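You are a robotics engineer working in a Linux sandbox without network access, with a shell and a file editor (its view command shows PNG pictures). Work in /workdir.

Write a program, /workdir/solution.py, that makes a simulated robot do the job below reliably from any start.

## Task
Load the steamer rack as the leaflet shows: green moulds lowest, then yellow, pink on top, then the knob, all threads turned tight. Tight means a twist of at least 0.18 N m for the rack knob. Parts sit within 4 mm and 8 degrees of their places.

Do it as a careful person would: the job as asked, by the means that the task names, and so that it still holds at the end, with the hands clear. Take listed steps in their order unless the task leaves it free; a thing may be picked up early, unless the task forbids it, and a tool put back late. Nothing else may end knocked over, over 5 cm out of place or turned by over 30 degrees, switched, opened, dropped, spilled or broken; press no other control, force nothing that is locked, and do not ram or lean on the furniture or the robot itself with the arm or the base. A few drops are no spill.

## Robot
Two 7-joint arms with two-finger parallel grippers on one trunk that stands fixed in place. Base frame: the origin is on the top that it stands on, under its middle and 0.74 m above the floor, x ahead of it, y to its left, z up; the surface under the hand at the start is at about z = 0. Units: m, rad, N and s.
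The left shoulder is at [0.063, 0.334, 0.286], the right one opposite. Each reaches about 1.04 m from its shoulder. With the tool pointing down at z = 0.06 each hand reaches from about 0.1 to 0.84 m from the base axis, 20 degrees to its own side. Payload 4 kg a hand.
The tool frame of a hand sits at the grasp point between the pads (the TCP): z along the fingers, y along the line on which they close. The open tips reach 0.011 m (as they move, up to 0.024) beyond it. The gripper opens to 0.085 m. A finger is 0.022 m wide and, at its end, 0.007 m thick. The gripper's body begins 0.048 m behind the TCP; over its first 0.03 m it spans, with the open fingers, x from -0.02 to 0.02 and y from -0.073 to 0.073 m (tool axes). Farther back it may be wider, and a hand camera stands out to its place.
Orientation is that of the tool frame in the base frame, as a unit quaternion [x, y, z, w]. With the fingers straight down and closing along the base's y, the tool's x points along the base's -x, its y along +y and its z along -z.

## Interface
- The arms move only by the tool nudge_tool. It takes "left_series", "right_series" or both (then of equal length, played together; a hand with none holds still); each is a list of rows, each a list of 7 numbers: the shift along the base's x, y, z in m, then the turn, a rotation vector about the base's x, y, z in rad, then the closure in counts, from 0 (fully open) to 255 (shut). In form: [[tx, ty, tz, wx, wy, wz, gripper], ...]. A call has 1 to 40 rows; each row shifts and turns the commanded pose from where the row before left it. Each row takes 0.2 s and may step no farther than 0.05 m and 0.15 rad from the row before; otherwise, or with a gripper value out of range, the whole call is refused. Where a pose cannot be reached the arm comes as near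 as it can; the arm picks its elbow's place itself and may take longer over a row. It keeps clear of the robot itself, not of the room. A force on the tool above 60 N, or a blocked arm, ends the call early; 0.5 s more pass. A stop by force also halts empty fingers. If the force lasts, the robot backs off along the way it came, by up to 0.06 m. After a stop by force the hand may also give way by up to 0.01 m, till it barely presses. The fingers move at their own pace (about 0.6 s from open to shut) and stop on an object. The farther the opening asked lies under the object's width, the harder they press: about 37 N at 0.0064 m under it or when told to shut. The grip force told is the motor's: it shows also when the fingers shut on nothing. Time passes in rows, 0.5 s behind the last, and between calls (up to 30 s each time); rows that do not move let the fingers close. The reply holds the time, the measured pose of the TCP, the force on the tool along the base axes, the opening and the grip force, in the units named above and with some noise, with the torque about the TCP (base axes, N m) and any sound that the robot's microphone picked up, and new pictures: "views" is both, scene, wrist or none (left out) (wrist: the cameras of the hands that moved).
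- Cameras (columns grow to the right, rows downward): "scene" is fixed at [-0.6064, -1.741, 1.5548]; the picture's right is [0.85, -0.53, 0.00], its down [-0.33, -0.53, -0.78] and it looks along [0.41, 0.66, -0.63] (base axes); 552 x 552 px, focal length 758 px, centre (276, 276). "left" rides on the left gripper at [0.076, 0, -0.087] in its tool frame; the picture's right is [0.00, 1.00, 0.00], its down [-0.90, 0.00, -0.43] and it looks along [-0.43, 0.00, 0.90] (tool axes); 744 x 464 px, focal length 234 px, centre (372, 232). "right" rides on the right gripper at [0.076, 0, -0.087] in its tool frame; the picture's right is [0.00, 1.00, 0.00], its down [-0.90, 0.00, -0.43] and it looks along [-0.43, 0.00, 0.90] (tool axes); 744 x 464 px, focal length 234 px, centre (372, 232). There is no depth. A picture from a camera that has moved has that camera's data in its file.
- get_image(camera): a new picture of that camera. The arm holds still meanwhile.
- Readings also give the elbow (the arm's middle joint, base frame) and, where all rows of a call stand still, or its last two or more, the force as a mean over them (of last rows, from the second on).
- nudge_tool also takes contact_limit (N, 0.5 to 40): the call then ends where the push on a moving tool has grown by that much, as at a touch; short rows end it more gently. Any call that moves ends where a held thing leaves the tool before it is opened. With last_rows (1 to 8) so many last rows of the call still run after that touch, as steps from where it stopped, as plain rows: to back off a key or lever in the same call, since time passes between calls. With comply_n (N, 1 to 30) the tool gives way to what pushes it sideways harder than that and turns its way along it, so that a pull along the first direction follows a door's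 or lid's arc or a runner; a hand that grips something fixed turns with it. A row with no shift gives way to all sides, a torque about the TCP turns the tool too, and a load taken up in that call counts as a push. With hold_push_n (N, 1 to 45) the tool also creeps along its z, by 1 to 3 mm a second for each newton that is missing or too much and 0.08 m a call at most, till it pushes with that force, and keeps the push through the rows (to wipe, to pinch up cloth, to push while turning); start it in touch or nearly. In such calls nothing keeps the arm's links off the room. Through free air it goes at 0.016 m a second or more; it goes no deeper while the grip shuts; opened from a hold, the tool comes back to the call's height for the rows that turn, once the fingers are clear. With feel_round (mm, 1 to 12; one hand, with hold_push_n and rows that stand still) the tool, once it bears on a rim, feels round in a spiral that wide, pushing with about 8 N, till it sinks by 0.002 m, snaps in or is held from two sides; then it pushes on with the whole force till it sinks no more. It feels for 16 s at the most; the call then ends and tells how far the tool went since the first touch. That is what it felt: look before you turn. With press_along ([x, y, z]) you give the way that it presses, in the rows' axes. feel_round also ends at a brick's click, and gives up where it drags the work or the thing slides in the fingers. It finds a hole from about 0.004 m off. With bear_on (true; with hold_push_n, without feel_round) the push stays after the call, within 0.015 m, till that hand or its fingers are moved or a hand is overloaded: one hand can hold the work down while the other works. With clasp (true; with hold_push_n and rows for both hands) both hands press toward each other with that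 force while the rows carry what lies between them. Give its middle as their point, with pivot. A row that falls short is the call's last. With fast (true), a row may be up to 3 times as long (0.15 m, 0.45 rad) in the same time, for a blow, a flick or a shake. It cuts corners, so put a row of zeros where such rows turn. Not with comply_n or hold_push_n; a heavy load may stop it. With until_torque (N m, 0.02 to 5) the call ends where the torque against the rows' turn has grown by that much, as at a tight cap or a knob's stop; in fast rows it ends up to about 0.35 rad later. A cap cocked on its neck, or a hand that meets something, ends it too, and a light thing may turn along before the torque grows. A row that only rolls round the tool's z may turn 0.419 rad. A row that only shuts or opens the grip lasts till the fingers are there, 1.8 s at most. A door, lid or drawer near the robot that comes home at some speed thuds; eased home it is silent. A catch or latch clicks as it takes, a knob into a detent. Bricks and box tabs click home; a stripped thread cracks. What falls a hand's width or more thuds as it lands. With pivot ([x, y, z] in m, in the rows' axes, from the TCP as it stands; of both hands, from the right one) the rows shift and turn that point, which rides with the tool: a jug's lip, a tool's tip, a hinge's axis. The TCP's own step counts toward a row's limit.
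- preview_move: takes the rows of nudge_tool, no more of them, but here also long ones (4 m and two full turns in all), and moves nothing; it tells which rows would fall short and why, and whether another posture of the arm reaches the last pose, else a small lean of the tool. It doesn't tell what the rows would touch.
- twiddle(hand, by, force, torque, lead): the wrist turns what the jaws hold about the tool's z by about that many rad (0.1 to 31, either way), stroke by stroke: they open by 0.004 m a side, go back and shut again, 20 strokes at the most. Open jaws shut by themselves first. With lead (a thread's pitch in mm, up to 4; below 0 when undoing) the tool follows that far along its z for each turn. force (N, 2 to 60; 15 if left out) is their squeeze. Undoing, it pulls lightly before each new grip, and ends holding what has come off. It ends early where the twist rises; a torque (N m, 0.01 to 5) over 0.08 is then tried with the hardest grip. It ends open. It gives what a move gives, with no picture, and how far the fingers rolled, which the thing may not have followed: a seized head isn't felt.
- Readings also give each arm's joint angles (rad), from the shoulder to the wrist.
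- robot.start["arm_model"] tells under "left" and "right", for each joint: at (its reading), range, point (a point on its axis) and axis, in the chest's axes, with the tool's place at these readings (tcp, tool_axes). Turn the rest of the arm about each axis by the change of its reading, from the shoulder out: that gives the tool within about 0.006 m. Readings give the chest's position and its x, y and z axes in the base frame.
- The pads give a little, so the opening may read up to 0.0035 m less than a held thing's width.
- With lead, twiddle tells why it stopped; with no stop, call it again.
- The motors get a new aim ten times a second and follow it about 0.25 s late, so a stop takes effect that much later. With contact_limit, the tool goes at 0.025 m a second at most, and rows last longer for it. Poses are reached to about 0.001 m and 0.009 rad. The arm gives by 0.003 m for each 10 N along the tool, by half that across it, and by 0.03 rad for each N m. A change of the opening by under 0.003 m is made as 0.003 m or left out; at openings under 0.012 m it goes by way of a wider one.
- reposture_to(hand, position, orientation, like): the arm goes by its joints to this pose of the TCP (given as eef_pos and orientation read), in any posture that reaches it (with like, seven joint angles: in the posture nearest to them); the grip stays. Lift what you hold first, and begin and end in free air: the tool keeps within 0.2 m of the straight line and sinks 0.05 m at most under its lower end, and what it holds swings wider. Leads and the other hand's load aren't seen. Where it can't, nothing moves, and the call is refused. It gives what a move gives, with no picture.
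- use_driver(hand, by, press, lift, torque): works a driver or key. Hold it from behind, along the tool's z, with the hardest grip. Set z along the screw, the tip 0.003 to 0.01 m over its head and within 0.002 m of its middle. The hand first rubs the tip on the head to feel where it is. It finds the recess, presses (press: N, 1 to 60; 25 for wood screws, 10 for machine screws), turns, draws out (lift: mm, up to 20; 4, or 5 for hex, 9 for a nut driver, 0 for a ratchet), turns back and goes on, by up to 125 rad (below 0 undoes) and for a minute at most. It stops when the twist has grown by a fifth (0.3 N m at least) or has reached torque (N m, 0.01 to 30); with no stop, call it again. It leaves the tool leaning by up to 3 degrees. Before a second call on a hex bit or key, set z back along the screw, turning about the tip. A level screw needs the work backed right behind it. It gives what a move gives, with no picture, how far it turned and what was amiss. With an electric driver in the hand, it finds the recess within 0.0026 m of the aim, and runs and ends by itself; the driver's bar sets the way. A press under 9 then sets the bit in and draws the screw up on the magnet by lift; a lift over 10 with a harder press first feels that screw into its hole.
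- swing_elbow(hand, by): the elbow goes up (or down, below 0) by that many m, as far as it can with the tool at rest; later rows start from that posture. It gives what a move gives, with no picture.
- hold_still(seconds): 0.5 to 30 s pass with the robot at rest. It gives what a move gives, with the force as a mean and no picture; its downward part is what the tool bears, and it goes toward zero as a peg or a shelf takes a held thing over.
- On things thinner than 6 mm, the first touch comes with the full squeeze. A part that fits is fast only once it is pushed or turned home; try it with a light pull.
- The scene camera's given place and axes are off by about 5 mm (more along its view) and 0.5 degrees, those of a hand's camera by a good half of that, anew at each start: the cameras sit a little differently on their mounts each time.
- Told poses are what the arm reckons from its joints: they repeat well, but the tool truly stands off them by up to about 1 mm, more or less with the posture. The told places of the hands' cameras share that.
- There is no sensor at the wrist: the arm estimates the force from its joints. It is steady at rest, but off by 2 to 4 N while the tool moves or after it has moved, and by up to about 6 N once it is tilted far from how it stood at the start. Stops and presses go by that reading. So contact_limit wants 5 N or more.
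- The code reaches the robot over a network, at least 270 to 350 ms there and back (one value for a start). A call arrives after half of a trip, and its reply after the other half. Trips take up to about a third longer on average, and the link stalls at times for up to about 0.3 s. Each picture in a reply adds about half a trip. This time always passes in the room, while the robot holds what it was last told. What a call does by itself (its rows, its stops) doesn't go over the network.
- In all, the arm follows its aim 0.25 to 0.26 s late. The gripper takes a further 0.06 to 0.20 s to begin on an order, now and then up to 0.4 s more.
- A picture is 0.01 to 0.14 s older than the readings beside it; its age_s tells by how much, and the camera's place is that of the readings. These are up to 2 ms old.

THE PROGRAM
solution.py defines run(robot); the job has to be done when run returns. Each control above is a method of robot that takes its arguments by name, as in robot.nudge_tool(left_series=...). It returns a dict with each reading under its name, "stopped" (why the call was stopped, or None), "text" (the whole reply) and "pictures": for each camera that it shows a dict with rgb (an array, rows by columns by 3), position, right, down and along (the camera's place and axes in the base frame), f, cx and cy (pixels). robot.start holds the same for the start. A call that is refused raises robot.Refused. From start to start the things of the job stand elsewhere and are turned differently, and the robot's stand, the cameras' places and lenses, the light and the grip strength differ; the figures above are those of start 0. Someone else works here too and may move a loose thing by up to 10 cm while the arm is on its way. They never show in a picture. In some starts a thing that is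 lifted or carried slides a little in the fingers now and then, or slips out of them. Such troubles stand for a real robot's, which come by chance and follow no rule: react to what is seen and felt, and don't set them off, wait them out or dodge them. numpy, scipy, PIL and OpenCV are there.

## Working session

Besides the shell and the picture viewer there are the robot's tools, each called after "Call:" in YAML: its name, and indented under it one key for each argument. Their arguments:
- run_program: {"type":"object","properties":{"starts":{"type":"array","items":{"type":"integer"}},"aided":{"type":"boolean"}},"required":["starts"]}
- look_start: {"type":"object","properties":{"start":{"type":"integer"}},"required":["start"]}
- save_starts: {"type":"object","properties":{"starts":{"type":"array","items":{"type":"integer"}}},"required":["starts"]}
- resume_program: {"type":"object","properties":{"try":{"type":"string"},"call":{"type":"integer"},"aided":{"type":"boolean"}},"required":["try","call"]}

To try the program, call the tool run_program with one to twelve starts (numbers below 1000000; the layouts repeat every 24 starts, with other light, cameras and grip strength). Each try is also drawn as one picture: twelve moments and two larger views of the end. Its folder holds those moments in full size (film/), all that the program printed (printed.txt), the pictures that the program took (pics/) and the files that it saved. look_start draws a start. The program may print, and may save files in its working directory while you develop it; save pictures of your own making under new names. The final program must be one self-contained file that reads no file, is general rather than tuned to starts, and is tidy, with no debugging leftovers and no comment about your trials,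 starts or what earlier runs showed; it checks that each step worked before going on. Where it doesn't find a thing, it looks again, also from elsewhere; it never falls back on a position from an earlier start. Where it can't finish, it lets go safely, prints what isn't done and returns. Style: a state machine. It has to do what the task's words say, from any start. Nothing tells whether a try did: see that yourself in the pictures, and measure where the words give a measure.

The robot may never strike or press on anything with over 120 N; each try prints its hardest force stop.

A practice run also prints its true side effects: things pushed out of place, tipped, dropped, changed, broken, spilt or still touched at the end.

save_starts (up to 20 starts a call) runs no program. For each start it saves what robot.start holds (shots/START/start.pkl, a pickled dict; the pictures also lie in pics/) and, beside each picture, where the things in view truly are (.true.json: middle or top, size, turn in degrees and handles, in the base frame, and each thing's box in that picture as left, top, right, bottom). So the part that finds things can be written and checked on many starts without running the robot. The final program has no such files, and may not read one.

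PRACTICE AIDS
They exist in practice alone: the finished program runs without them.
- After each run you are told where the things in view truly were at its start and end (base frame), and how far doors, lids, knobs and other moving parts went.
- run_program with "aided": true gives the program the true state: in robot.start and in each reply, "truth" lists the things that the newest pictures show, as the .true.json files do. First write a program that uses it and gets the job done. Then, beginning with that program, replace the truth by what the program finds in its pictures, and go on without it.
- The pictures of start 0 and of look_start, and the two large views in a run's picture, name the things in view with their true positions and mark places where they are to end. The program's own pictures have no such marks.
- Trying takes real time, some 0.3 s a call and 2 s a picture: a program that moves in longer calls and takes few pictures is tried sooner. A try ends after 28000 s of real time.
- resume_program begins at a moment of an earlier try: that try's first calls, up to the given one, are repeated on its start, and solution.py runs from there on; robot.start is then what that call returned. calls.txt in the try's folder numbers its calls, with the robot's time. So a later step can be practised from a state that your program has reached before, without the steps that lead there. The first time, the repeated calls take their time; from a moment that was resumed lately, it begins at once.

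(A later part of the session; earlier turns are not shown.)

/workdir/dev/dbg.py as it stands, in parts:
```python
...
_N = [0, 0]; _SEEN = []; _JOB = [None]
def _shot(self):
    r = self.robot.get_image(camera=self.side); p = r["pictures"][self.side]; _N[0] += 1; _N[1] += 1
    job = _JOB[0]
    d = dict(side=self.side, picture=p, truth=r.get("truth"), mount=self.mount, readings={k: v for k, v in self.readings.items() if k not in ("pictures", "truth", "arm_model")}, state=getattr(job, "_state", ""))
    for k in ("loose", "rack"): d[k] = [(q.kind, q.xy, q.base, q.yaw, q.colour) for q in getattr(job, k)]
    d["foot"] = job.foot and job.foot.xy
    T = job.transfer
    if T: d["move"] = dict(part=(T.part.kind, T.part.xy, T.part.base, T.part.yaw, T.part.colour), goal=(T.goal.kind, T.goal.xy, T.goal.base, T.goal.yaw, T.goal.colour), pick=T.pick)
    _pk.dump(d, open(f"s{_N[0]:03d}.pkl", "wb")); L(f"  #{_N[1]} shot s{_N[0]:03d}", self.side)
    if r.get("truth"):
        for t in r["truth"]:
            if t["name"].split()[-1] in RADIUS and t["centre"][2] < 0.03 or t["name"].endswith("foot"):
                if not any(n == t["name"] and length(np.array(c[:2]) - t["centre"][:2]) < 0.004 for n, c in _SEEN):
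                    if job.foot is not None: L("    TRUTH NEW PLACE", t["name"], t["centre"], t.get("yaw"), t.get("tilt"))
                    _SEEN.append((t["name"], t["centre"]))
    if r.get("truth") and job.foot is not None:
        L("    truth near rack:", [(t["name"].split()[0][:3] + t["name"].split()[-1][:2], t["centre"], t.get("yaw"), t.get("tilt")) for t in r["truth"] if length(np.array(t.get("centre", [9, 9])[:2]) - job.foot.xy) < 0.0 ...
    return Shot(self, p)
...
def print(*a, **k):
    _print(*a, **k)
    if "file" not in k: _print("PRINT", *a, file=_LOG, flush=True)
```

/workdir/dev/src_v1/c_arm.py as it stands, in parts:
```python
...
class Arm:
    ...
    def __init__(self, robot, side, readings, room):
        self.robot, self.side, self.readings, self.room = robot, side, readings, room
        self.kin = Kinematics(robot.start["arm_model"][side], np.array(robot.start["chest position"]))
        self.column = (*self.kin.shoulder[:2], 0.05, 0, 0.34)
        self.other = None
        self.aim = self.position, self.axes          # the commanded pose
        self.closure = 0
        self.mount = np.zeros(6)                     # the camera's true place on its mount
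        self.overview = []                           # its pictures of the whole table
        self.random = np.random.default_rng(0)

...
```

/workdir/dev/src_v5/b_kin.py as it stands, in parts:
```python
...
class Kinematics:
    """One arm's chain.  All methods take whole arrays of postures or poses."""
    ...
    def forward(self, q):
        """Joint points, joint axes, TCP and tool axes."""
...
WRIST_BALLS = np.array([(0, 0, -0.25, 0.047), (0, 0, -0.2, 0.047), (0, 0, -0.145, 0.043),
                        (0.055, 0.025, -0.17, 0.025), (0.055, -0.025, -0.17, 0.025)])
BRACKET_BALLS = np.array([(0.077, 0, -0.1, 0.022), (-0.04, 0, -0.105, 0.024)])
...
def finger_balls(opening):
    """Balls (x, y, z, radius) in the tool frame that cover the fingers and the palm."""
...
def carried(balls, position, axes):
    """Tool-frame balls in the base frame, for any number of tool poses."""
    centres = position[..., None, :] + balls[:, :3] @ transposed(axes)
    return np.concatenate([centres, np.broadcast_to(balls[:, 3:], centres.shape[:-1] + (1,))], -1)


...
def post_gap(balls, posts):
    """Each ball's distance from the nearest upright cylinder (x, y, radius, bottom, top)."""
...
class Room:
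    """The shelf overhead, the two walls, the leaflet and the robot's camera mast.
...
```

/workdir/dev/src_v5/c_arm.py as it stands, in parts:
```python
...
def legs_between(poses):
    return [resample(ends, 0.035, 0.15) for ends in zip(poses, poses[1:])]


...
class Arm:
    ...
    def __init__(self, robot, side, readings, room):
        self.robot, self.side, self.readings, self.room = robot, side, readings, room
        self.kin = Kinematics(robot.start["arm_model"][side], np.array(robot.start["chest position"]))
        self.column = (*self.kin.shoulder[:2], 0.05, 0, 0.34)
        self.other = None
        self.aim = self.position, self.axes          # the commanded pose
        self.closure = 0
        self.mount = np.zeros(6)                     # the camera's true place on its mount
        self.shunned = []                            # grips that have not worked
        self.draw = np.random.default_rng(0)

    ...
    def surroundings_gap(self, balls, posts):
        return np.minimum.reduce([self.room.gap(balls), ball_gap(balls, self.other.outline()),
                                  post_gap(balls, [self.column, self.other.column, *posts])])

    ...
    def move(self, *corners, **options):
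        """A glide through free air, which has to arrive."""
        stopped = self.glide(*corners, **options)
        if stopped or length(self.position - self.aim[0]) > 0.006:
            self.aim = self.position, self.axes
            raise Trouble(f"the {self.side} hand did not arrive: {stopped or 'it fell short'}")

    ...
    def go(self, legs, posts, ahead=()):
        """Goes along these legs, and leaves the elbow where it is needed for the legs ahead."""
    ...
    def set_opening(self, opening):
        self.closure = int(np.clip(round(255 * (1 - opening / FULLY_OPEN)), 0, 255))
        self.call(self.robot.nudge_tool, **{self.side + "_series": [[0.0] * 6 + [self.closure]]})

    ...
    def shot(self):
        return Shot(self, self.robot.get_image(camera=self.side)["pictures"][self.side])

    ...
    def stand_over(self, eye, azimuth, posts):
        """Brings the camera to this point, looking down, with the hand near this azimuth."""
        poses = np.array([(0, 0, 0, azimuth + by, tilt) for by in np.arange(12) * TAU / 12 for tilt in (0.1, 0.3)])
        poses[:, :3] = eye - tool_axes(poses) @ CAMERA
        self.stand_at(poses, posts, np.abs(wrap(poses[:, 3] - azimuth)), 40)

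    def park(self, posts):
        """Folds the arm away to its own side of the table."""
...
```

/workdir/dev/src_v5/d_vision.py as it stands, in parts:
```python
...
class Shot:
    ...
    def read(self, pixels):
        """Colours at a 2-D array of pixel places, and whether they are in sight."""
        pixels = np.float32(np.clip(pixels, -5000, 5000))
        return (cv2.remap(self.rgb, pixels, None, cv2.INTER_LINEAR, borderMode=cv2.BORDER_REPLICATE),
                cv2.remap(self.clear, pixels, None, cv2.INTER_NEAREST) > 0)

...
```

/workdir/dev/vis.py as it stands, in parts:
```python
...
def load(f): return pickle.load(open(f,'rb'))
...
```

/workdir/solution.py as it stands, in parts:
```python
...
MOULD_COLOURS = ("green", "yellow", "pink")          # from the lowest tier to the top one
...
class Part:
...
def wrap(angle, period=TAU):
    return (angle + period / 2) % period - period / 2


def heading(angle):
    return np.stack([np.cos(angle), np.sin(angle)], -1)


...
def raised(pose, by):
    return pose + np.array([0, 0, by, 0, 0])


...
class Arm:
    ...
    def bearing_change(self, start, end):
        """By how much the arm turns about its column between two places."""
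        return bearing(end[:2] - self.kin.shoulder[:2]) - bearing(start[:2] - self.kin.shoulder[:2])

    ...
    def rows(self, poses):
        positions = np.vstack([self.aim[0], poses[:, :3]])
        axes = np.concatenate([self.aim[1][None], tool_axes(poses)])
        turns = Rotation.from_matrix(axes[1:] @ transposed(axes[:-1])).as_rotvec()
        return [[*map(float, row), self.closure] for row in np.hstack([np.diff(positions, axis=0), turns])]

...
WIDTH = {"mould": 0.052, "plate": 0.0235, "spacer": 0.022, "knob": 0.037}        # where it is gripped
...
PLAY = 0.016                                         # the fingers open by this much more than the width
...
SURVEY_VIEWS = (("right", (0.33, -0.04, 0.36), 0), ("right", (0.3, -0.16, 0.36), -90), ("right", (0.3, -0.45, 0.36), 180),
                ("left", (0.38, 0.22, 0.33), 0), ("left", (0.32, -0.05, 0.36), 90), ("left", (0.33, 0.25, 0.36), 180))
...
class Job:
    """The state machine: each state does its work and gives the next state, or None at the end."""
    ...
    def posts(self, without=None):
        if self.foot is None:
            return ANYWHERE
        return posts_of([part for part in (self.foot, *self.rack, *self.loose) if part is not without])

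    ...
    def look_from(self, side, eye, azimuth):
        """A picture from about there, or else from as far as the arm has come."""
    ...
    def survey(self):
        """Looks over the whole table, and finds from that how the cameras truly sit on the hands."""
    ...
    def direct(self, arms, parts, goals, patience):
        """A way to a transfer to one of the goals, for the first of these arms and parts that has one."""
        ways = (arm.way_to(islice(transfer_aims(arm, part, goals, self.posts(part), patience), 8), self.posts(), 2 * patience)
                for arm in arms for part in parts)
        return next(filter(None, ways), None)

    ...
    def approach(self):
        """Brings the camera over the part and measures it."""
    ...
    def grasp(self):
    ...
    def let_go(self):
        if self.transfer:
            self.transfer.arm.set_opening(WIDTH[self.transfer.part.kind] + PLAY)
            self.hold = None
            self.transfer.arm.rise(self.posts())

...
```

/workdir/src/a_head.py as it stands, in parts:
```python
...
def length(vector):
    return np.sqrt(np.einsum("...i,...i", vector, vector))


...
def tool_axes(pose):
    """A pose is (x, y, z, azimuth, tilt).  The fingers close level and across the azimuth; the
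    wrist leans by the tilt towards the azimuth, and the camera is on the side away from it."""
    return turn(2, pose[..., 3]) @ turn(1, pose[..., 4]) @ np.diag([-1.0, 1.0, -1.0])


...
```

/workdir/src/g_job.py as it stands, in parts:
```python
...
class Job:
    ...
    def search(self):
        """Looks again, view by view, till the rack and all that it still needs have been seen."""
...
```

```bash
cd /workdir && sed -n 445,495p runs/029_start54/log.txt | grep -v "truth near" | cut -c1-900
```

```text
  #213 t506.8 l 3 {} pos [-0.0166 -0.242   0.0869] F [0.3, 0.4, 0.1] M [-0.01, 0.12, -0.16] open 0.0484 grip 0.0 q [ 1.28  0.78 -0.63  1.72  0.85  0.52 -0.56] stop stopped in row 3 (left hand): the held thing left the tool; the commanded pose is now the measured one ['left hand out of reach, approached as far as the arm can: row 2 (row 2: the arm would meet the other arm; short by 0.015 m and 0.0 rad)', 'stopped in row 3 (left hand): the held thing left the tool; the commanded pose is now the measured one']
!!  carry Trouble('the left hand did not arrive: stopped in row 3 (left hand): the held thing left the tool; the commanded pose is now the measured one')
PRINT carry: the left hand did not arrive: stopped in row 3 (left hand): the held thing left the tool; the commanded pose is now the measured one
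== recover (rack 8)
  #214 t508.1 l 1 {} pos [-0.0167 -0.242   0.0867] F [0.3, 0.5, 0.2] M [0.0, 0.11, -0.18] open 0.0684 grip 0.0 q [ 1.28  0.78 -0.63  1.72  0.85  0.52 -0.56] stop None 
  #215 t509.1 l 1 {'contact_limit': 15} pos [-0.0166 -0.2423  0.0888] F [0.4, -0.1, -0.2] M [0.09, 0.13, -0.17] open 0.0684 grip 0.0 q [ 1.28  0.78 -0.64  1.72  0.84  0.53 -0.55] stop None ['left hand out of reach, approached as far as the arm can: row 1 (row 1: the arm would meet the other arm; short by 0.011 m and 0.0 rad)']
== search (rack 8)
  #216 shot s035 left
    TRUTH NEW PLACE yellow cake mould [-0.028, -0.246, 0.017] -5.0 0
  fit yellow mould n1 -> [-0.0268 -0.2469] base 0.0040 yaw 0.0 d [ 0.1 -0.7  0. ] match [0.65]
  NOTICED [('foot', [0.19, 0.006]), ('pink mould', [0.335, -0.161]), ('knob', [0.351, 0.138]), ('spacer', [0.368, 0.531]), ('pink mould', [0.257, -0.318]), ('pink mould', [0.061, -0.203]), ('plate', [0.207, 0.367]), ('yellow mould', [-0.027, -0.247])]
== choose (rack 8)
  #217 t518.1 l 34 {} pos [0.3393 0.2899 0.2056] F [0.2, -2.2, -0.8] M [0.22, 0.07, 0.15] open 0.0684 grip 0.1 q [-0.01  0.08 -0.16  2.14  0.02  0.91  0.11] stop None 
!!  choose Trouble('the left hand did not arrive: it fell short')
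PRINT choose: the left hand did not arrive: it fell short
== recover (rack 8)
  #218 t519.1 l 1 {} pos [0.3392 0.2897 0.2057] F [0.2, -2.2, -0.7] M [0.25, 0.07, 0.16] open 0.0684 grip 0.2 q [-0.01  0.08 -0.16  2.15  0.02  0.91  0.11] stop None 
== search (rack 8)
== choose (rack 8)
  plan left yellow mould [-0.0268 -0.2469] -> [0.1471 0.0235] az 60->0 tilt 10 cost 1.20 legs 4 cpu 2.0
== approach (rack 8)
  #219 t522.1 l 1 {} pos [0.3391 0.2897 0.2056] F [0.2, -2.2, -0.8] M [0.25, 0.07, 0.15] open 0.0684 grip 0.0 q [-0.01  0.08 -0.16  2.15  0.02  0.91  0.11] stop None 
  #220 t529.4 l 32 {} pos [ 0.0031 -0.1949  0.0992] F [1.4, -0.8, -0.1] M [0.35, 0.39, 0.2] open 0.0684 grip 0.3 q [ 1.2   0.78 -0.73  1.66  0.64  0.77 -0.08] stop None 
  #221 t530.9 l other {'by': -0.026752640236028965} pos [ 0.0033 -0.1948  0.0992] F [0.3, 0.5, -0.3] M [0.13, 0.15, 0.11] open 0.0684 grip 0.0 q [ 1.1   0.87 -0.92  1.66  0.83  0.87 -0.23] stop None 
  #222 shot s036 left
  fit yellow mould n1 -> [-0.0268 -0.2439] base -0.0004 yaw -0.0 d [ 0.8  0.8 -4.4] match [0.78]
  fit yellow mould n2 -> [-0.0265 -0.2444] base -0.0008 yaw -0.0 d [ 0.3 -0.5 -0.4] match [0.68]
  fit yellow mould n1 -> [-0.0266 -0.2442] base 0.0000 yaw -0.0 d [-0.1  0.2  0. ] match [0.75]
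== grasp (rack 8)
  #223 t533.2 l 5 {} pos [-0.0086 -0.2138  0.0986] F [0.6, -0.5, 0.1] M [0.26, 0.37, 0.16] open 0.0684 grip 0.1 q [ 1.14  0.9  -0.93  1.59  0.84  0.91 -0.23] stop None ['left hand out of reach, approached as far as the arm can: row 2 (row 2: the arm would meet the other arm; short by 0.008 m and 0.0 rad)']
!!  grasp Trouble('the left hand did not arrive: it fell short')
PRINT grasp: the left hand did not arrive: it fell short
== recover (rack 8)
  #224 t534.2 l 1 {} pos [-0.0082 -0.2138  0.099 ] F [0.5, -0.8, 0.4] M [0.28, 0.33, 0.16] open 0.0684 grip 0.1 q [ 1.14  0.9  -0.93  1.59  0.84  0.91 -0.23] stop None 
  #225 t535.2 l 1 {'contact_limit': 15} pos [-0.0082 -0.2138  0.0989] F [0.5, -0.8, 0.4] M [0.31, 0.35, 0.18] open 0.0684 grip 0.1 q [ 1.14  0.9  -0.93  1.59  0.84  0.91 -0.23] stop None 
== search (rack 8)
  #226 shot s037 left
  fit yellow mould n1 -> [-0.0276 -0.2459] base 0.0040 yaw 0.0 d [-0.1  0.   0. ] match [0.7]
  NOTICED [('foot', [0.19, 0.006]), ('pink mould', [0.335, -0.161]), ('knob', [0.351, 0.138]), ('spacer', [0.368, 0.531]), ('pink mould', [0.257, -0.318]), ('pink mould', [0.061, -0.203]), ('plate', [0.207, 0.367]), ('yellow mould', [-0.028, -0.246])]
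== choose (rack 8)
  #227 t538.4 l other {'by': 0.03735815959946387} pos [-0.0083 -0.2138  0.0991] F [-0.3, -1.2, -0.2] M [0.25, 0.16, 0.14] open 0.0684 grip 0.0 q [ 1.27  0.79 -0.64  1.6   0.56  0.78 -0.02] stop None 
  #228 t539.7 l 33 {} pos [-0.0082 -0.2138  0.099 ] F [-0.3, -1.2, -0.2] M [0.26, 0.18, 0.17] open 0.0684 grip 0.1 q [ 1.27  0.79 -0.64  1.6   0.56  0.78 -0.02] stop None ['left hand out of reach, approached as far as the arm can: row 2 (row 2: the arm would meet the other arm; short by 0.005 m and 0.017 rad)']
!!  choose Trouble('the left hand did not arrive: it fell short')
PRINT choose: the left hand did not arrive: it fell short
== recover (rack 8)
  #229 t540.7 l 1 {} pos [-0.0082 -0.2138  0.0991] F [-0.3, -1.2, -0.2] M [0.25, 0.17, 0.17] open 0.0684 grip 0.0 q [ 1.27  0.79 -0.64  1.6   0.56  0.78 -0.02] stop None 
  #230 t541.7 l 1 {'contact_limit': 15} pos [-0.0082 -0.2138  0.0991] F [-0.2, -1.2, -0.2] M [0.27, 0.17, 0.17] open 0.0684 grip 0.0 q [ 1.27  0.79 -0.64  1.6   0.56  0.78 -0.02] stop None 
== search (rack 8)
```

```bash
cd /workdir && for s in 58 61 63 67; do echo "=== $s"; grep -A8 "^!! .*left the tool" runs/029_start$s/log.txt | grep "TRUTH\|shot" | cut -c1-260; done; grep -A30 "^!! .*left the tool" runs/029_start58/log.txt | grep -v "truth near" | cut -c1-220; cat dev/show.py
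```

```text
=== 58
  #287 shot s053 right
  #289 shot s054 right
=== 61
  #225 shot s043 right
    TRUTH NEW PLACE pink cake mould [0.171, -0.22, 0.017] -33.0 0
=== 63
  #243 shot s042 right
    TRUTH NEW PLACE pink cake mould [0.344, -0.338, 0.021] 1.0 0
=== 67
  #170 shot s032 right
    TRUTH NEW PLACE yellow cake mould [0.44, -0.23, 0.021] -85.0 0
!!  carry Trouble('the right hand did not arrive: stopped in row 3 (right hand): the held thing left the tool; the commanded pose is now the measured one')
PRINT carry: the right hand did not arrive: stopped in row 3 (right hand): the held thing left the tool; the commanded pose is now the measured one
== recover (rack 13)
  #286 t664.1 r 1 {} pos [ 0.4586 -0.3691  0.1142] F [-0.1, 0.1, -1.4] M [-0.17, 0.05, -0.08] open 0.0676 grip 0.0 q [ 0.76  0.65  1.17  2.13 -0.87  0.74  0.41] stop None 
== search (rack 13)
  #287 shot s053 right
  #288 t669.2 r 16 {} pos [ 0.4202 -0.1329  0.2661] F [1.1, -1.1, -1.1] M [0.08, 0.21, -0.11] open 0.068 grip 0.0 q [ 1.43  0.87  1.74  1.64 -0.76  1.62 -1.25] stop None 
  #289 shot s054 right
  #290 t674.1 r 14 {} pos [ 0.3387 -0.3848  0.2661] F [-2.5, 0.3, 0.8] M [-0.08, -0.25, -0.1] open 0.0676 grip 0.1 q [ 1.59  0.3   2.1   2.1  -0.28  1.12  0.05] stop None 
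  #291 t676.5 r other {'by': -0.09656097878115566} pos [ 0.339  -0.385   0.2661] F [-0.5, -1.2, -1.1] M [0.11, -0.09, 0.02] open 0.0676 grip 0.0 q [ 1.11  0.77  2.17  2.1  -0.67  1.47  0.66] stop None 
  #292 t678.8 r 7 {} pos [ 0.2333 -0.4499  0.2656] F [0.7, -0.3, -0.3] M [0.13, 0.12, 0.02] open 0.0676 grip 0.1 q [ 1.26  0.45  2.49  2.23 -0.38  1.27  1.39] stop None 
  #293 shot s055 right
  fit pink mould n1 -> [ 0.4307 -0.4017] base 0.0040 yaw -0.0 d [-0.3  0.2  0. ] match [0.37]
  #294 t684.8 r 19 {} pos [ 0.2997 -0.2269  0.2657] F [0.6, -0.9, -0.2] M [-0.01, 0.0, 0.0] open 0.0676 grip 0.1 q [ 1.9   0.43  2.1   2.11 -0.47  1.31  1.96] stop None 
  #295 shot s056 right
  #296 t687.6 r other {'by': -0.03502129123060016} pos [ 0.2997 -0.2273  0.2656] F [0.0, 0.5, -1.5] M [-0.02, 0.04, -0.07] open 0.0676 grip 0.1 q [ 1.73  0.58  2.12  2.11 -0.58  1.44  2.16] stop None 
  #297 t693.3 r 24 {} pos [ 0.1294 -0.6097  0.2168] F [0.6, 0.1, -1.6] M [-0.06, 0.09, -0.09] open 0.068 grip 0.0 q [-0.04  0.4   1.7   2.14 -0.45  1.1   1.8 ] stop None 
  #298 t697.6 l 17 {} pos [0.32   0.0171 0.2661] F [0.2, 0.6, 0.5] M [0.09, 0.22, -0.07] open 0.0392 grip 0.0 q [ 0.52  0.25 -0.4   1.74  0.05  1.1   0.66] stop None 
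  #299 shot s057 left
  #300 t703.2 l 17 {} pos [0.3396 0.2903 0.2166] F [-0.3, -1.0, 0.5] M [0.31, -0.15, 0.03] open 0.0392 grip 0.0 q [0.14 0.06 0.01 2.12 0.   0.96 0.  ] stop None 
  #301 t710.6 r 32 {} pos [ 0.4504 -0.1973  0.2525] F [0.8, 0.0, -0.2] M [-0.03, 0.07, -0.05] open 0.0676 grip 0.1 q [ 0.85  0.4   0.81  1.66 -0.35  1.28  2.56] stop None 
  #302 t713.2 r 9 {} pos [ 0.3969 -0.04    0.2662] F [-1.1, 0.3, -2.4] M [0.02, -0.06, -0.01] open 0.0676 grip 0.1 q [ 1.06  0.45  0.61  1.48 -0.31  1.38  2.73] stop None 
  #303 shot s058 right
  #304 t717.4 r 9 {} pos [ 0.4345 -0.177   0.2658] F [2.2, 0.2, -1.4] M [-0.09, 0.54, 0.13] open 0.0676 grip 0.1 q [ 0.92  0.37  0.84  1.66 -0.36  1.32  2.41] stop None 
  #305 t719.5 r other {'by': -0.037084764018372796} pos [ 0.4345 -0.1769  0.2657] F [-0.6, -2.1, -1.0] M [0.24, 0.11, 0.06] open 0.0676 grip 0.1 q [ 1.17  0.56  1.35  1.67 -0.6   1.46  2.67] stop None 
import sys,pickle,numpy as np,cv2,glob
# show.py cols scale [run/]n[:box] ...   run like 014_start1
cols=int(sys.argv[1]); sc=float(sys.argv[2]); ims=[]; box=None
for a in sys.argv[3:]:
    if '/' in a: d,a=a.split('/'); d=glob.glob(f'/workdir/runs/{d.replace("s","_start")}')[0]
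    n,*b=a.split(':'); im=np.asarray(pickle.load(open(f'{d}/s{int(n):03d}.pkl','rb'))['picture']['rgb'])[...,::-1]
    if b: box=list(map(int,b[0].split(',')))
    if box: im=im[box[1]:box[3],box[0]:box[2]]
    im=cv2.resize(im,None,fx=sc,fy=sc,interpolation=cv2.INTER_CUBIC if sc>1 else cv2.INTER_AREA); cv2.putText(im,d.split('start')[1]+'/'+n,(3,14),0,.5,(255,255,0)); ims.append(im)
while len(ims)%cols: ims.append(ims[0]*0)
cv2.imwrite('/workdir/pics/z.png',np.vstack([np.hstack(ims[i:i+cols]) for i in range(0,len(ims),cols)]))
```

```bash
cd /workdir && rm -f pics/z.png && python3 dev/show.py 2 1 029s58/52 53 55 58
```

```text
(no output)
```

View /workdir/pics/z.png

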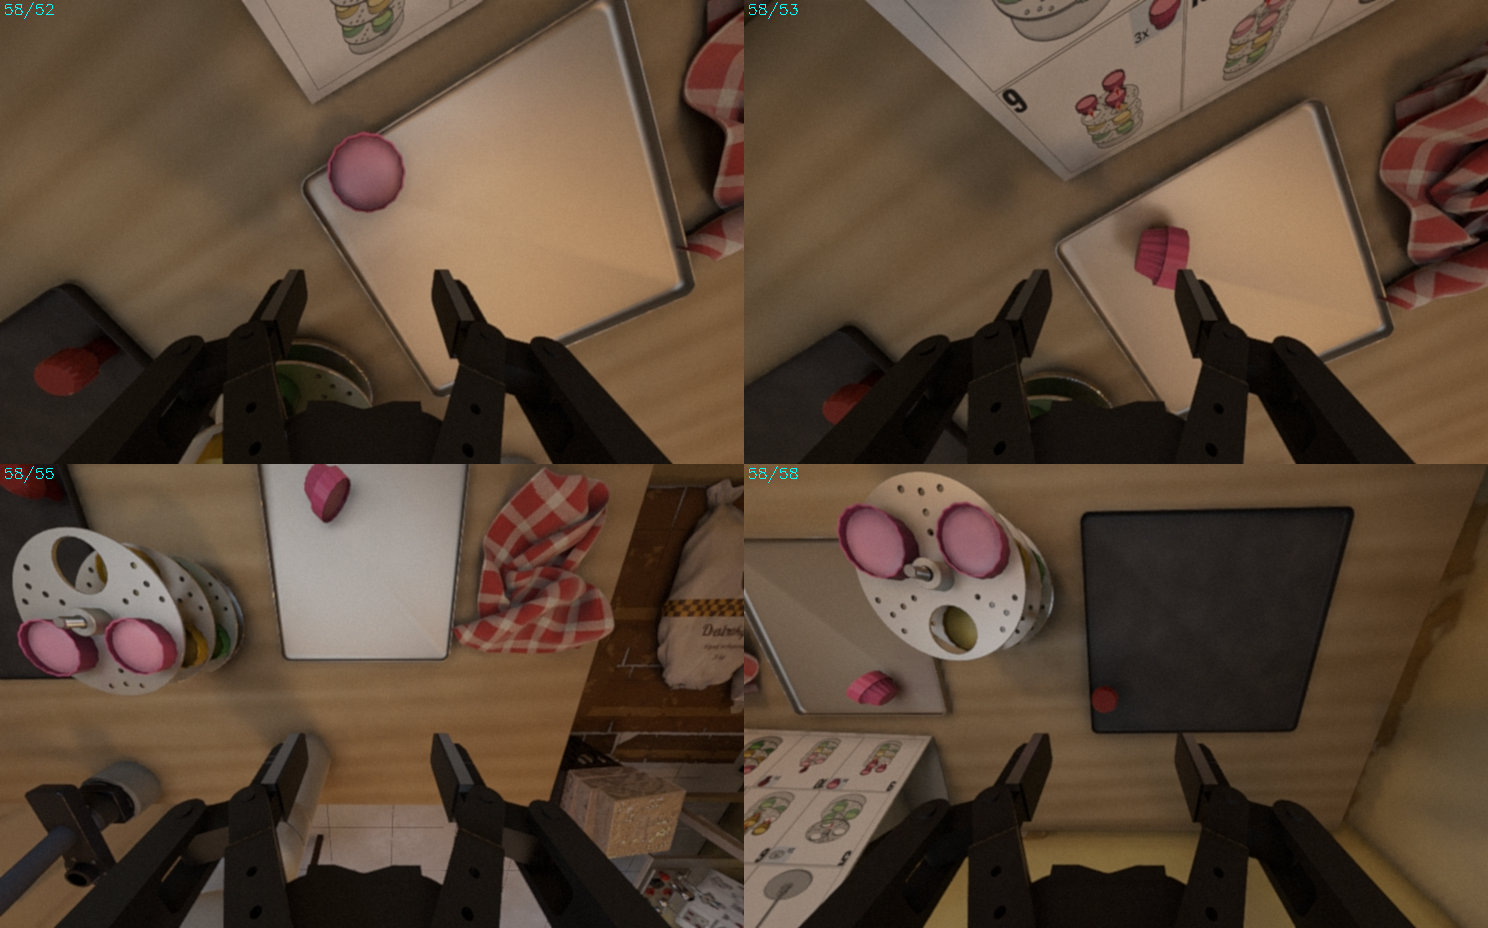

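```bash
cd /workdir && grep -oh "(row [0-9]*: [^;)]*" runs/02*/log.txt runs/01*/log.txt | sed 's/row [0-9]*: //' | sort | uniq -c; grep -l "would meet" runs/*/log.txt; cat dev/layouts.py | head -30; python3 - <<'E'
import pickle
for n in (52,53,55,58):
    d=pickle.load(open(f'/workdir/runs/029_start58/s{n:03d}.pkl','rb'))
    print(n,[t for t in d['truth'] if 'pink' in t['name'] and t['centre'][2]<0.05])
E
```

```text
     10 (the arm would meet the other arm
      2 (the arm would meet the robot's body
runs/019_start2/log.txt
runs/029_start54/log.txt
exec(open('/workdir/dev/off.py').read())
EXTRA={2:[('green',.18,-.162)],17:[('green',.19,-.16)],18:[('yellow',.16,-.30)],20:[('green',.23,-.162),('yellow',.10,-.23)],23:[('pink',.15,-.30)]}
def layout(n):
    parts=[]
    for f in glob.glob(f'/workdir/shots/{n}/pics/*.true.json'):
        j=json.load(open(f)); parts+=truth_parts(j if isinstance(j,list) else next(v for v in j.values() if isinstance(v,list)))
    parts=merge(parts)+[Part('mould',np.array([x,y]),0.004,0,c) for c,x,y in EXTRA.get(n,[])]
    return parts
def offline_park(arms,readings,posts):
    for side,arm in arms.items():
        arm.travel=lambda q,posts,side=side: readings.update({side+'_joint angles':q.tolist()})
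        readings[side+'_eef_pos']=[9,9,9]; arm.park(posts)
52 [{'name': 'pink cake mould', 'centre': [0.461, -0.368, 0.021], 'size': [0.052, 0.052, 0.034], 'yaw': 8.0, 'tilt': 0, 'foot_top_z': [0.004, 0.038]}]
53 [{'name': 'pink cake mould', 'centre': [0.434, -0.397, 0.03], 'size': [0.052, 0.052, 0.034], 'yaw': -39.0, 'tilt': 87, 'foot_top_z': [-0.008, 0.067]}]
55 [{'name': 'pink cake mould', 'centre': [0.434, -0.397, 0.03], 'size': [0.052, 0.052, 0.034], 'yaw': -39.0, 'tilt': 87, 'foot_top_z': [-0.008, 0.067]}]
58 [{'name': 'pink cake mould', 'centre': [0.434, -0.397, 0.03], 'size': [0.052, 0.052, 0.034], 'yaw': -39.0, 'tilt': 87, 'foot_top_z': [-0.008, 0.067]}]
```

```bash
cd /workdir && cat > /tmp/g.py <<'E'
exec(open('/workdir/dev/layouts.py').read())
st=pickle.load(open('/workdir/shots/6/start.pkl','rb'))
kin={k:Kinematics(st['arm_model'][k],np.array(st['chest position'])) for k in('left','right')}
def outline(k,q):
    links,tcp,tool=kin[k].links(np.array(q)); return np.vstack([links,carried(np.vstack([WRIST_BALLS,BRACKET_BALLS]),tcp,tool)])
R=outline('right',[-2.42,0.72,-1.74,2.08,0.74,1.31,2.37])
def seg(a,b,n=60): return a+np.linspace(0,1,n)[:,None]*(b-a)
JR=kin['right'].forward(np.array([-2.42,0.72,-1.74,2.08,0.74,1.31,2.37]))
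for q in ([1.28,0.78,-0.63,1.72,0.85,0.52,-0.56],[1.28,0.78,-0.64,1.72,0.84,0.53,-0.55],[1.14,0.9,-0.93,1.59,0.84,0.91,-0.23],[1.27,0.79,-0.64,1.6,0.56,0.78,-0.02],[1.1,0.87,-0.92,1.66,0.83,0.87,-0.23],[1.3,0.8,-0.61,1.73,0.87,0.5,-0.58]):
    Lb=outline('left',q); G=cdist(Lb[:,:3],R[:,:3])-Lb[:,3:]-R[:,3]
    i,j=np.unravel_index(G.argmin(),G.shape); print(G.min().round(3),i,j,Lb[i].round(3),R[j].round(3))
    JL=kin['left'].forward(np.array(q))
    up=seg(JR[0][1],JR[0][3]); print('   axis dist fore/hand to upper arm',cdist(seg(JL[0][3],JL[0][5]),up).min().round(3),cdist(seg(JL[0][5],JL[2]),up).min().round(3))
E
OMP_NUM_THREADS=1 python3 /tmp/g.py
```

```text
0.139 12 0 [ 0.011 -0.243  0.269  0.025] [-0.027 -0.396  0.414  0.05 ]
   axis dist fore/hand to upper arm 0.213 0.154
0.139 12 0 [ 0.007 -0.242  0.27   0.025] [-0.027 -0.396  0.414  0.05 ]
   axis dist fore/hand to upper arm 0.214 0.157
0.126 7 0 [ 0.017 -0.169  0.404  0.055] [-0.027 -0.396  0.414  0.05 ]
   axis dist fore/hand to upper arm 0.196 0.148
0.127 7 0 [ 0.02  -0.169  0.402  0.055] [-0.027 -0.396  0.414  0.05 ]
   axis dist fore/hand to upper arm 0.195 0.147
0.146 7 0 [ 0.03  -0.152  0.402  0.055] [-0.027 -0.396  0.414  0.05 ]
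   axis dist fore/hand to upper arm 0.209 0.161
0.15 12 0 [ 0.006 -0.241  0.254  0.025] [-0.027 -0.396  0.414  0.05 ]
   axis dist fore/hand to upper arm 0.209 0.161
```

```bash
cd /workdir && cat > dev/e12.py <<'E'
import pickle, re
def run(robot):
    job = Job(robot); out = []
    def probe(side, centre, beta, rel, tilt, z):
        arm = job.arms[side]; start = arm.pose
        az = beta + rel; az = start[3] + wrap(az - start[3] - arm.bearing_change(start, np.r_[centre + .26 * heading(beta)])) + arm.bearing_change(start, np.r_[centre + .26 * heading(beta)])
        far = np.r_[centre + .26 * heading(beta), z, az, tilt]
        mid = (start + far) / 2; mid[2] = .3
        if side == 'left' and centre[1] < -.2: mid[:2] = .3, -.1
        poses = [mid, np.r_[far[:2], max(z, .2), far[3:]], far] + [np.r_[centre + r * heading(beta), z, az, tilt] for r in np.arange(.25, .07, -.005)]
        poses = np.array(poses)
        r = robot.preview_move(**{side + '_series': arm.rows(poses)})
        out.append((side, centre, beta, rel, tilt, z, poses, r['text']))
    for beta in np.radians([60, 130]):
        for rel in np.radians(np.arange(-180, 180, 45)):
            for tilt in np.radians([10, 38]):
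                for z in (.05, .12, .22):
                    probe('left', np.array([.063, -.334]), beta, rel, tilt, z)
    for beta in np.radians([-20, -150]):
        for rel in np.radians(np.arange(-180, 180, 45)):
            for tilt in np.radians([10, 38]):
                for z in (.05, .12):
                    probe('right', np.array([.063, -.334]), beta, rel, tilt, z)
    for beta in np.radians([-10, -80]):
        for rel in np.radians(np.arange(-180, 180, 45)):
            for tilt in np.radians([10, 38]):
                for z in (.05, .2):
                    probe('right', np.array([0., 0.]), beta, rel, tilt, z)
    pickle.dump(out, open('probe.pkl', 'wb'))
    for o in out[:3]: print(o[-1])
E
cat src/*.py dev/e12.py > solution.py
```

```text
(no output)
```

Call:
run_program:
  starts: [0]
  aided: true

```text
start 0: the program ran to its end; ended at 87 s after 224 calls; force stops 0; side effects: none; picture: runs/030_start0/film.png
truly, at the start (base frame, m): steamer rack foot middle [0.248, -0.143, 0.081], turned -149.0 degrees; steamer plate middle [0.258, 0.217, 0.014], turned -90.0 degrees; green cake mould middle [0.308, -0.39, 0.021], turned -90.0 degrees; green cake mould middle [0.23, -0.312, 0.021], turned -90.0 degrees; green cake mould middle [0.386, -0.468, 0.021], turned -90.0 degrees; rack spacer middle [0.371, 0.358, 0.013], turned -156.0 degrees; steamer plate middle [0.258, 0.053, 0.014], turned -90.0 degrees; yellow cake mould middle [0.091, -0.436, 0.017], turned -104.0 degrees; yellow cake mould middle [0.308, -0.312, 0.021], turned -90.0 degrees; yellow cake mould middle [0.386, -0.39, 0.021], turned -90.0 degrees; rack spacer middle [0.434, 0.363, 0.013], turned 168.0 degrees; steamer plate middle [0.399, 0.135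, 0.014], turned -90.0 degrees; pink cake mould middle [0.214, -0.451, 0.021], turned 169.0 degrees; pink cake mould middle [0.308, -0.468, 0.021], turned -90.0 degrees; pink cake mould middle [0.386, -0.312, 0.021], turned -90.0 degrees; rack knob middle [0.397, -0.123, 0.02], turned 35.0 degrees
truly, at the end (base frame, m): steamer rack foot middle [0.248, -0.143, 0.081], turned -149.0 degrees; steamer plate middle [0.258, 0.217, 0.014], turned -90.0 degrees; green cake mould middle [0.308, -0.39, 0.021], turned -90.0 degrees; green cake mould middle [0.23, -0.312, 0.021], turned -90.0 degrees; green cake mould middle [0.386, -0.468, 0.021], turned -90.0 degrees; rack spacer middle [0.371, 0.358, 0.013], turned -156.0 degrees; steamer plate middle [0.258, 0.053, 0.014], turned -90.0 degrees; yellow cake mould middle [0.091, -0.436, 0.017], turned -104.0 degrees; yellow cake mould middle [0.308, -0.312, 0.021], turned -90.0 degrees; yellow cake mould middle [0.386, -0.39, 0.021], turned -90.0 degrees; rack spacer middle [0.434, 0.363, 0.013], turned 168.0 degrees; steamer plate middle [0.399, 0.135, 0.014], turned -90.0 degrees; pink cake mould middle [0.214, -0.451, 0.021], turned 169.0 degrees; pink cake mould middle [0.308, -0.468, 0.021], turned -90.0 degrees; pink cake mould middle [0.386, -0.312, 0.021], turned -90.0 degrees; rack knob middle [0.397, -0.123, 0.02], turned 35.0 degrees
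left hand would fall short: row 28, 29, 30, 31, 32, 33, 34, 35, 36, 37, 38, 39 (row 28: the arm would meet the other arm; short by 0.004 m and 0.0 rad; no clear posture reaches the last pose from here)
left hand would fall short: row 29, 30, 31, 32, 33, 34, 35, 36, 37, 38, 39 (row 29: the arm would meet the other arm; short by 0.006 m and 0.0 rad; no clear posture reaches the last pose from here)
left hand would fall short: row 26, 27, 28, 29, 30, 31, 32, 33, 34, 35, 36, 37, 38, 39 (row 26: joint 6, 7 at its end (1 is at the shoulder); short by 0.006 m and 0.0 rad; no clear posture reaches the last pose from here)
```

```bash
cd /workdir && cat > dev/t_probe.py <<'E'
exec(open('/workdir/dev/layouts.py').read())
import re
P=pickle.load(open('/workdir/runs/030_start0/probe.pkl','rb'))
for side,c,beta,rel,tilt,z,poses,text in P:
    m=re.search(r'\(row (\d+): ([^;]*); short by ([\d.]+)',text)
    if not m or 'meet' not in m.group(2): continue
    k=int(m.group(1))-1
    if k<4: continue
    pose=poses[k].copy(); pose[:2]+=heading(beta)*float(m.group(3))
    A=tool_axes(pose)
    col=[(*c,.05,0,.34)] if c[1] else Room.MAST
    g=[post_gap(carried(b,pose[:3],A),col).min() for b in (finger_balls(.085),BRACKET_BALLS,WRIST_BALLS[:3],WRIST_BALLS[3:])]
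    print(side,c,f'b{math.degrees(beta):.0f} rel{math.degrees(rel):.0f} t{math.degrees(tilt):.0f} z{z} r{length(pose[:2]-c):.3f}',np.round(np.array(g)*1000).astype(int),m.group(2)[-12:])
E
OMP_NUM_THREADS=1 python3 dev/t_probe.py
```

```text
left [ 0.063 -0.334] b60 rel-180 t10 z0.05 r0.134 [52  2 -6 60] he other arm
left [ 0.063 -0.334] b60 rel-180 t10 z0.12 r0.131 [49 -1 -1 60] he other arm
left [ 0.063 -0.334] b60 rel-135 t10 z0.05 r0.134 [24 28 11 60] he other arm
left [ 0.063 -0.334] b60 rel-135 t10 z0.12 r0.119 [10 14  1 49] he other arm
left [ 0.063 -0.334] b60 rel-135 t10 z0.22 r0.114 [ 6 10 10 60] he other arm
left [ 0.063 -0.334] b60 rel-90 t10 z0.05 r0.130 [ 0 60 38 33] robot's body
left [ 0.063 -0.334] b60 rel-90 t10 z0.12 r0.130 [ 0 60 38 33] robot's body
left [ 0.063 -0.334] b60 rel-90 t10 z0.22 r0.134 [ 4 60 46 59] he other arm
left [ 0.063 -0.334] b60 rel-90 t38 z0.05 r0.128 [ 1 56 60 45] robot's body
left [ 0.063 -0.334] b60 rel-90 t38 z0.12 r0.128 [ 1 56 60 45] robot's body
left [ 0.063 -0.334] b60 rel-90 t38 z0.22 r0.134 [ 7 60 60 60] he other arm
left [ 0.063 -0.334] b60 rel-45 t10 z0.05 r0.117 [21 14 43  7] robot's body
left [ 0.063 -0.334] b60 rel-45 t10 z0.12 r0.121 [24 18 47 11] he other arm
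left [ 0.063 -0.334] b60 rel-45 t10 z0.22 r0.097 [ 5 -3 27 33] he other arm
left [ 0.063 -0.334] b60 rel-45 t38 z0.05 r0.096 [ 7 25 60 60] robot's body
left [ 0.063 -0.334] b60 rel-45 t38 z0.12 r0.096 [ 7 25 60 60] robot's body
left [ 0.063 -0.334] b60 rel-45 t38 z0.22 r0.097 [ 8 26 60 60] he other arm
left [ 0.063 -0.334] b60 rel0 t10 z0.05 r0.133 [60  3 60 36] robot's body
left [ 0.063 -0.334] b60 rel0 t10 z0.12 r0.136 [60  6 60 39] he other arm
left [ 0.063 -0.334] b60 rel0 t10 z0.22 r0.129 [60 -1 60 56] he other arm
left [ 0.063 -0.334] b60 rel45 t10 z0.05 r0.117 [21 14 43  7] robot's body
left [ 0.063 -0.334] b60 rel45 t10 z0.12 r0.122 [25 19 48 12] he other arm
left [ 0.063 -0.334] b60 rel45 t10 z0.22 r0.106 [12  5 35 36] he other arm
left [ 0.063 -0.334] b60 rel45 t38 z0.05 r0.095 [ 6 24 60 60] robot's body
left [ 0.063 -0.334] b60 rel45 t38 z0.12 r0.095 [ 6 24 60 60] robot's body
left [ 0.063 -0.334] b60 rel45 t38 z0.22 r0.096 [ 7 25 60 60] he other arm
left [ 0.063 -0.334] b130 rel-180 t10 z0.05 r0.163 [60 31 23 60] he other arm
left [ 0.063 -0.334] b130 rel-180 t10 z0.12 r0.145 [60 13 11 60] he other arm
left [ 0.063 -0.334] b130 rel-180 t10 z0.22 r0.142 [60 10 28 60] he other arm
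left [ 0.063 -0.334] b130 rel-135 t10 z0.05 r0.114 [ 6 10 -8 44] he other arm
left [ 0.063 -0.334] b130 rel-135 t10 z0.12 r0.114 [ 6 10 -4 44] he other arm
left [ 0.063 -0.334] b130 rel-135 t10 z0.22 r0.139 [29 32 33 60] he other arm
left [ 0.063 -0.334] b130 rel-135 t38 z0.05 r0.147 [10 30  9 15] robot's body
left [ 0.063 -0.334] b130 rel-135 t38 z0.12 r0.151 [14 33 11 19] robot's body
left [ 0.063 -0.334] b130 rel-135 t38 z0.22 r0.159 [22 40 22 45] he other arm
left [ 0.063 -0.334] b130 rel-90 t10 z0.05 r0.128 [-2 60 36 31] robot's body
left [ 0.063 -0.334] b130 rel-90 t10 z0.12 r0.129 [-1 60 37 32] robot's body
left [ 0.063 -0.334] b130 rel-90 t10 z0.22 r0.139 [ 9 60 51 60] he other arm
left [ 0.063 -0.334] b130 rel-90 t38 z0.05 r0.127 [ 0 55 60 44] robot's body
left [ 0.063 -0.334] b130 rel-90 t38 z0.12 r0.126 [-1 54 60 43] robot's body
left [ 0.063 -0.334] b130 rel-90 t38 z0.22 r0.124 [-2 52 60 57] he other arm
left [ 0.063 -0.334] b130 rel-45 t10 z0.05 r0.116 [20 13 42  6] robot's body
left [ 0.063 -0.334] b130 rel-45 t10 z0.12 r0.127 [29 23 53 17] he other arm
left [ 0.063 -0.334] b130 rel-45 t10 z0.22 r0.132 [34 28 60 49] he other arm
left [ 0.063 -0.334] b130 rel135 t10 z0.05 r0.162 [50 54 38 60] he other arm
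left [ 0.063 -0.334] b130 rel135 t10 z0.12 r0.157 [46 49 37 60] he other arm
left [ 0.063 -0.334] b130 rel135 t10 z0.22 r0.137 [27 31 31 60] he other arm
right [ 0.063 -0.334] b-20 rel-90 t10 z0.12 r0.198 [60 60 60 60] robot's body
right [ 0.063 -0.334] b-20 rel-45 t10 z0.12 r0.164 [60 57 60 54] robot's body
right [ 0.063 -0.334] b-20 rel-45 t38 z0.05 r0.094 [ 5 23 60 59] robot's body
right [ 0.063 -0.334] b-20 rel-45 t38 z0.12 r0.094 [ 5 23 60 59] robot's body
right [ 0.063 -0.334] b-20 rel45 t38 z0.05 r0.096 [ 7 25 60 60] robot's body
right [ 0.063 -0.334] b-20 rel45 t38 z0.12 r0.096 [ 7 25 60 60] robot's body
right [ 0.063 -0.334] b-20 rel90 t38 z0.12 r0.128 [ 1 56 60 45] robot's body
right [ 0.063 -0.334] b-150 rel-45 t38 z0.05 r0.092 [ 4 21 60 58] robot's body
right [ 0.063 -0.334] b-150 rel-45 t38 z0.12 r0.092 [ 4 21 60 58] robot's body
right [ 0.063 -0.334] b-150 rel45 t38 z0.05 r0.092 [ 4 21 60 58] robot's body
right [ 0.063 -0.334] b-150 rel45 t38 z0.12 r0.092 [ 4 21 60 58] robot's body
right [ 0.063 -0.334] b-150 rel90 t38 z0.12 r0.124 [-2 52 60 41] robot's body
right [0. 0.] b-10 rel-180 t10 z0.05 r0.080 [-16 -48 -29  46] robot's body
right [0. 0.] b-10 rel-180 t38 z0.05 r0.199 [ 60  14 -29  60] robot's body
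right [0. 0.] b-10 rel-180 t38 z0.2 r0.170 [ 60  23 -23  60] robot's body
right [0. 0.] b-10 rel-135 t10 z0.05 r0.087 [-26 -14 -18  39] robot's body
right [0. 0.] b-10 rel-90 t10 z0.05 r0.109 [-29  38  11  36] robot's body
right [0. 0.] b-10 rel-45 t10 z0.05 r0.091 [ -8 -17   9   4] robot's body
right [0. 0.] b-10 rel0 t10 z0.05 r0.199 [60 54 60 60] robot's body
right [0. 0.] b-10 rel0 t10 z0.2 r0.224 [60 60 60 60] robot's body
right [0. 0.] b-10 rel45 t10 z0.05 r0.090 [ -8 -10   7   3] robot's body
right [0. 0.] b-10 rel45 t38 z0.05 r0.092 [-4  7 60 59] robot's body
right [0. 0.] b-10 rel90 t10 z0.05 r0.109 [-29  36   9  35] robot's body
right [0. 0.] b-10 rel90 t38 z0.05 r0.109 [-24  23  37  39] robot's body
right [0. 0.] b-10 rel135 t10 z0.05 r0.089 [-21 -21 -19  42] robot's body
right [0. 0.] b-10 rel135 t38 z0.05 r0.113 [-26   0 -19   6] robot's body
```

```bash
cd /workdir && python3 - <<'E'
p='src/c_arm.py'; s=open(p).read()
s=s.replace("""        self.column = (*self.kin.shoulder[:2], 0.05, 0, 0.34)
""","""        self.column = (*self.kin.shoulder[:2], 0.05, 0, 0.34)
        self.housing = (*self.kin.shoulder[:2], 0.08, 0.18, 0.34)      # of the shoulder, whichever way it is turned
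""")
s=s.replace("post_gap(balls, [self.column, self.other.column, *posts])])","post_gap(balls, [self.column, self.other.column, self.other.housing, *posts])])")
open(p,'w').write(s)
E
cat > dev/e13.py <<'E'

def run(robot):
    job = Job(robot); job.survey(); rng = np.random.default_rng(int(abs(job.foot.xy[0]) * 1e6))
    todo = [p for p in job.loose if p.kind in ("spacer", "knob")] + [p for p in job.loose if p.kind == "plate"][:1]
    todo += [next(p for p in job.loose if p.colour == c) for c in MOULD_COLOURS] + [[p for p in job.loose if p.kind == "mould"][-1]]
    for number, part in enumerate(todo):
        try:
            arms = [job.arms[s] for s in (("right", "left") if part.kind == "mould" else ("left", "right"))]
            if part not in job.loose: continue
            arms[1].park(job.posts())
            job.way = job.direct(arms[:1], [part], [replace(part)], 20)
            if not job.way:
                arms[0].park(job.posts()); job.way = job.direct(arms[1:], [part], [replace(part)], 20)
            if not job.way: continue
            job.transfer = job.way.aim.purpose; arm = job.transfer.arm
            job.notice = lambda shot: False
            job.approach(); job.grasp()
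            h = rng.uniform(.06, .13); lean = rng.uniform(.3, .7) * (part.kind == "mould")
            arm.move(raised(arm.pose, h))
            if lean:
                legs = legs_between([arm.pose, arm.pose + (0, 0, 0, 0, lean)])
                try: arm.go(legs, job.posts())
                except Trouble: pass
            arm.set_opening(WIDTH[part.kind] + .006); job.hold = None
            arm.set_opening(WIDTH[part.kind] + PLAY)
            robot.hold_still(seconds=2)
            job._state = "dropped " + part.name
            arm.shot()
            t = _pk.load(open(f"s{_N[0]:03d}.pkl", "rb"))["truth"]
            t = [x for x in t if x["name"].endswith(part.kind) and part.colour in x["name"]]
            t = min(t, key=lambda x: length(np.array(x["centre"][:2]) - part.xy), default=None)
            print(part.name, f"h {h:.2f} lean {lean:.1f} from", part.xy.round(3), part.base.round(3), "->", t and (t["centre"], t["tilt"], t["yaw"]))
            if t:
                job.loose.append(Part("mould", np.array(t["centre"][:2]), .018))
                arm.stand_over(np.r_[np.array(t["centre"][:2]) + rng.uniform(-.02, .02, 2), rng.uniform(.24, .3)], arm.pose[3], job.posts()); arm.shot()
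        except Trouble as e:
            print("trouble", part.name, e); job.let_go()
    job._state = "overview"
    for view in SURVEY_VIEWS: job.look_from(*view)
E
cat src/*.py dev/dbg.py dev/e13.py > solution.py
```

```text
(no output)
```

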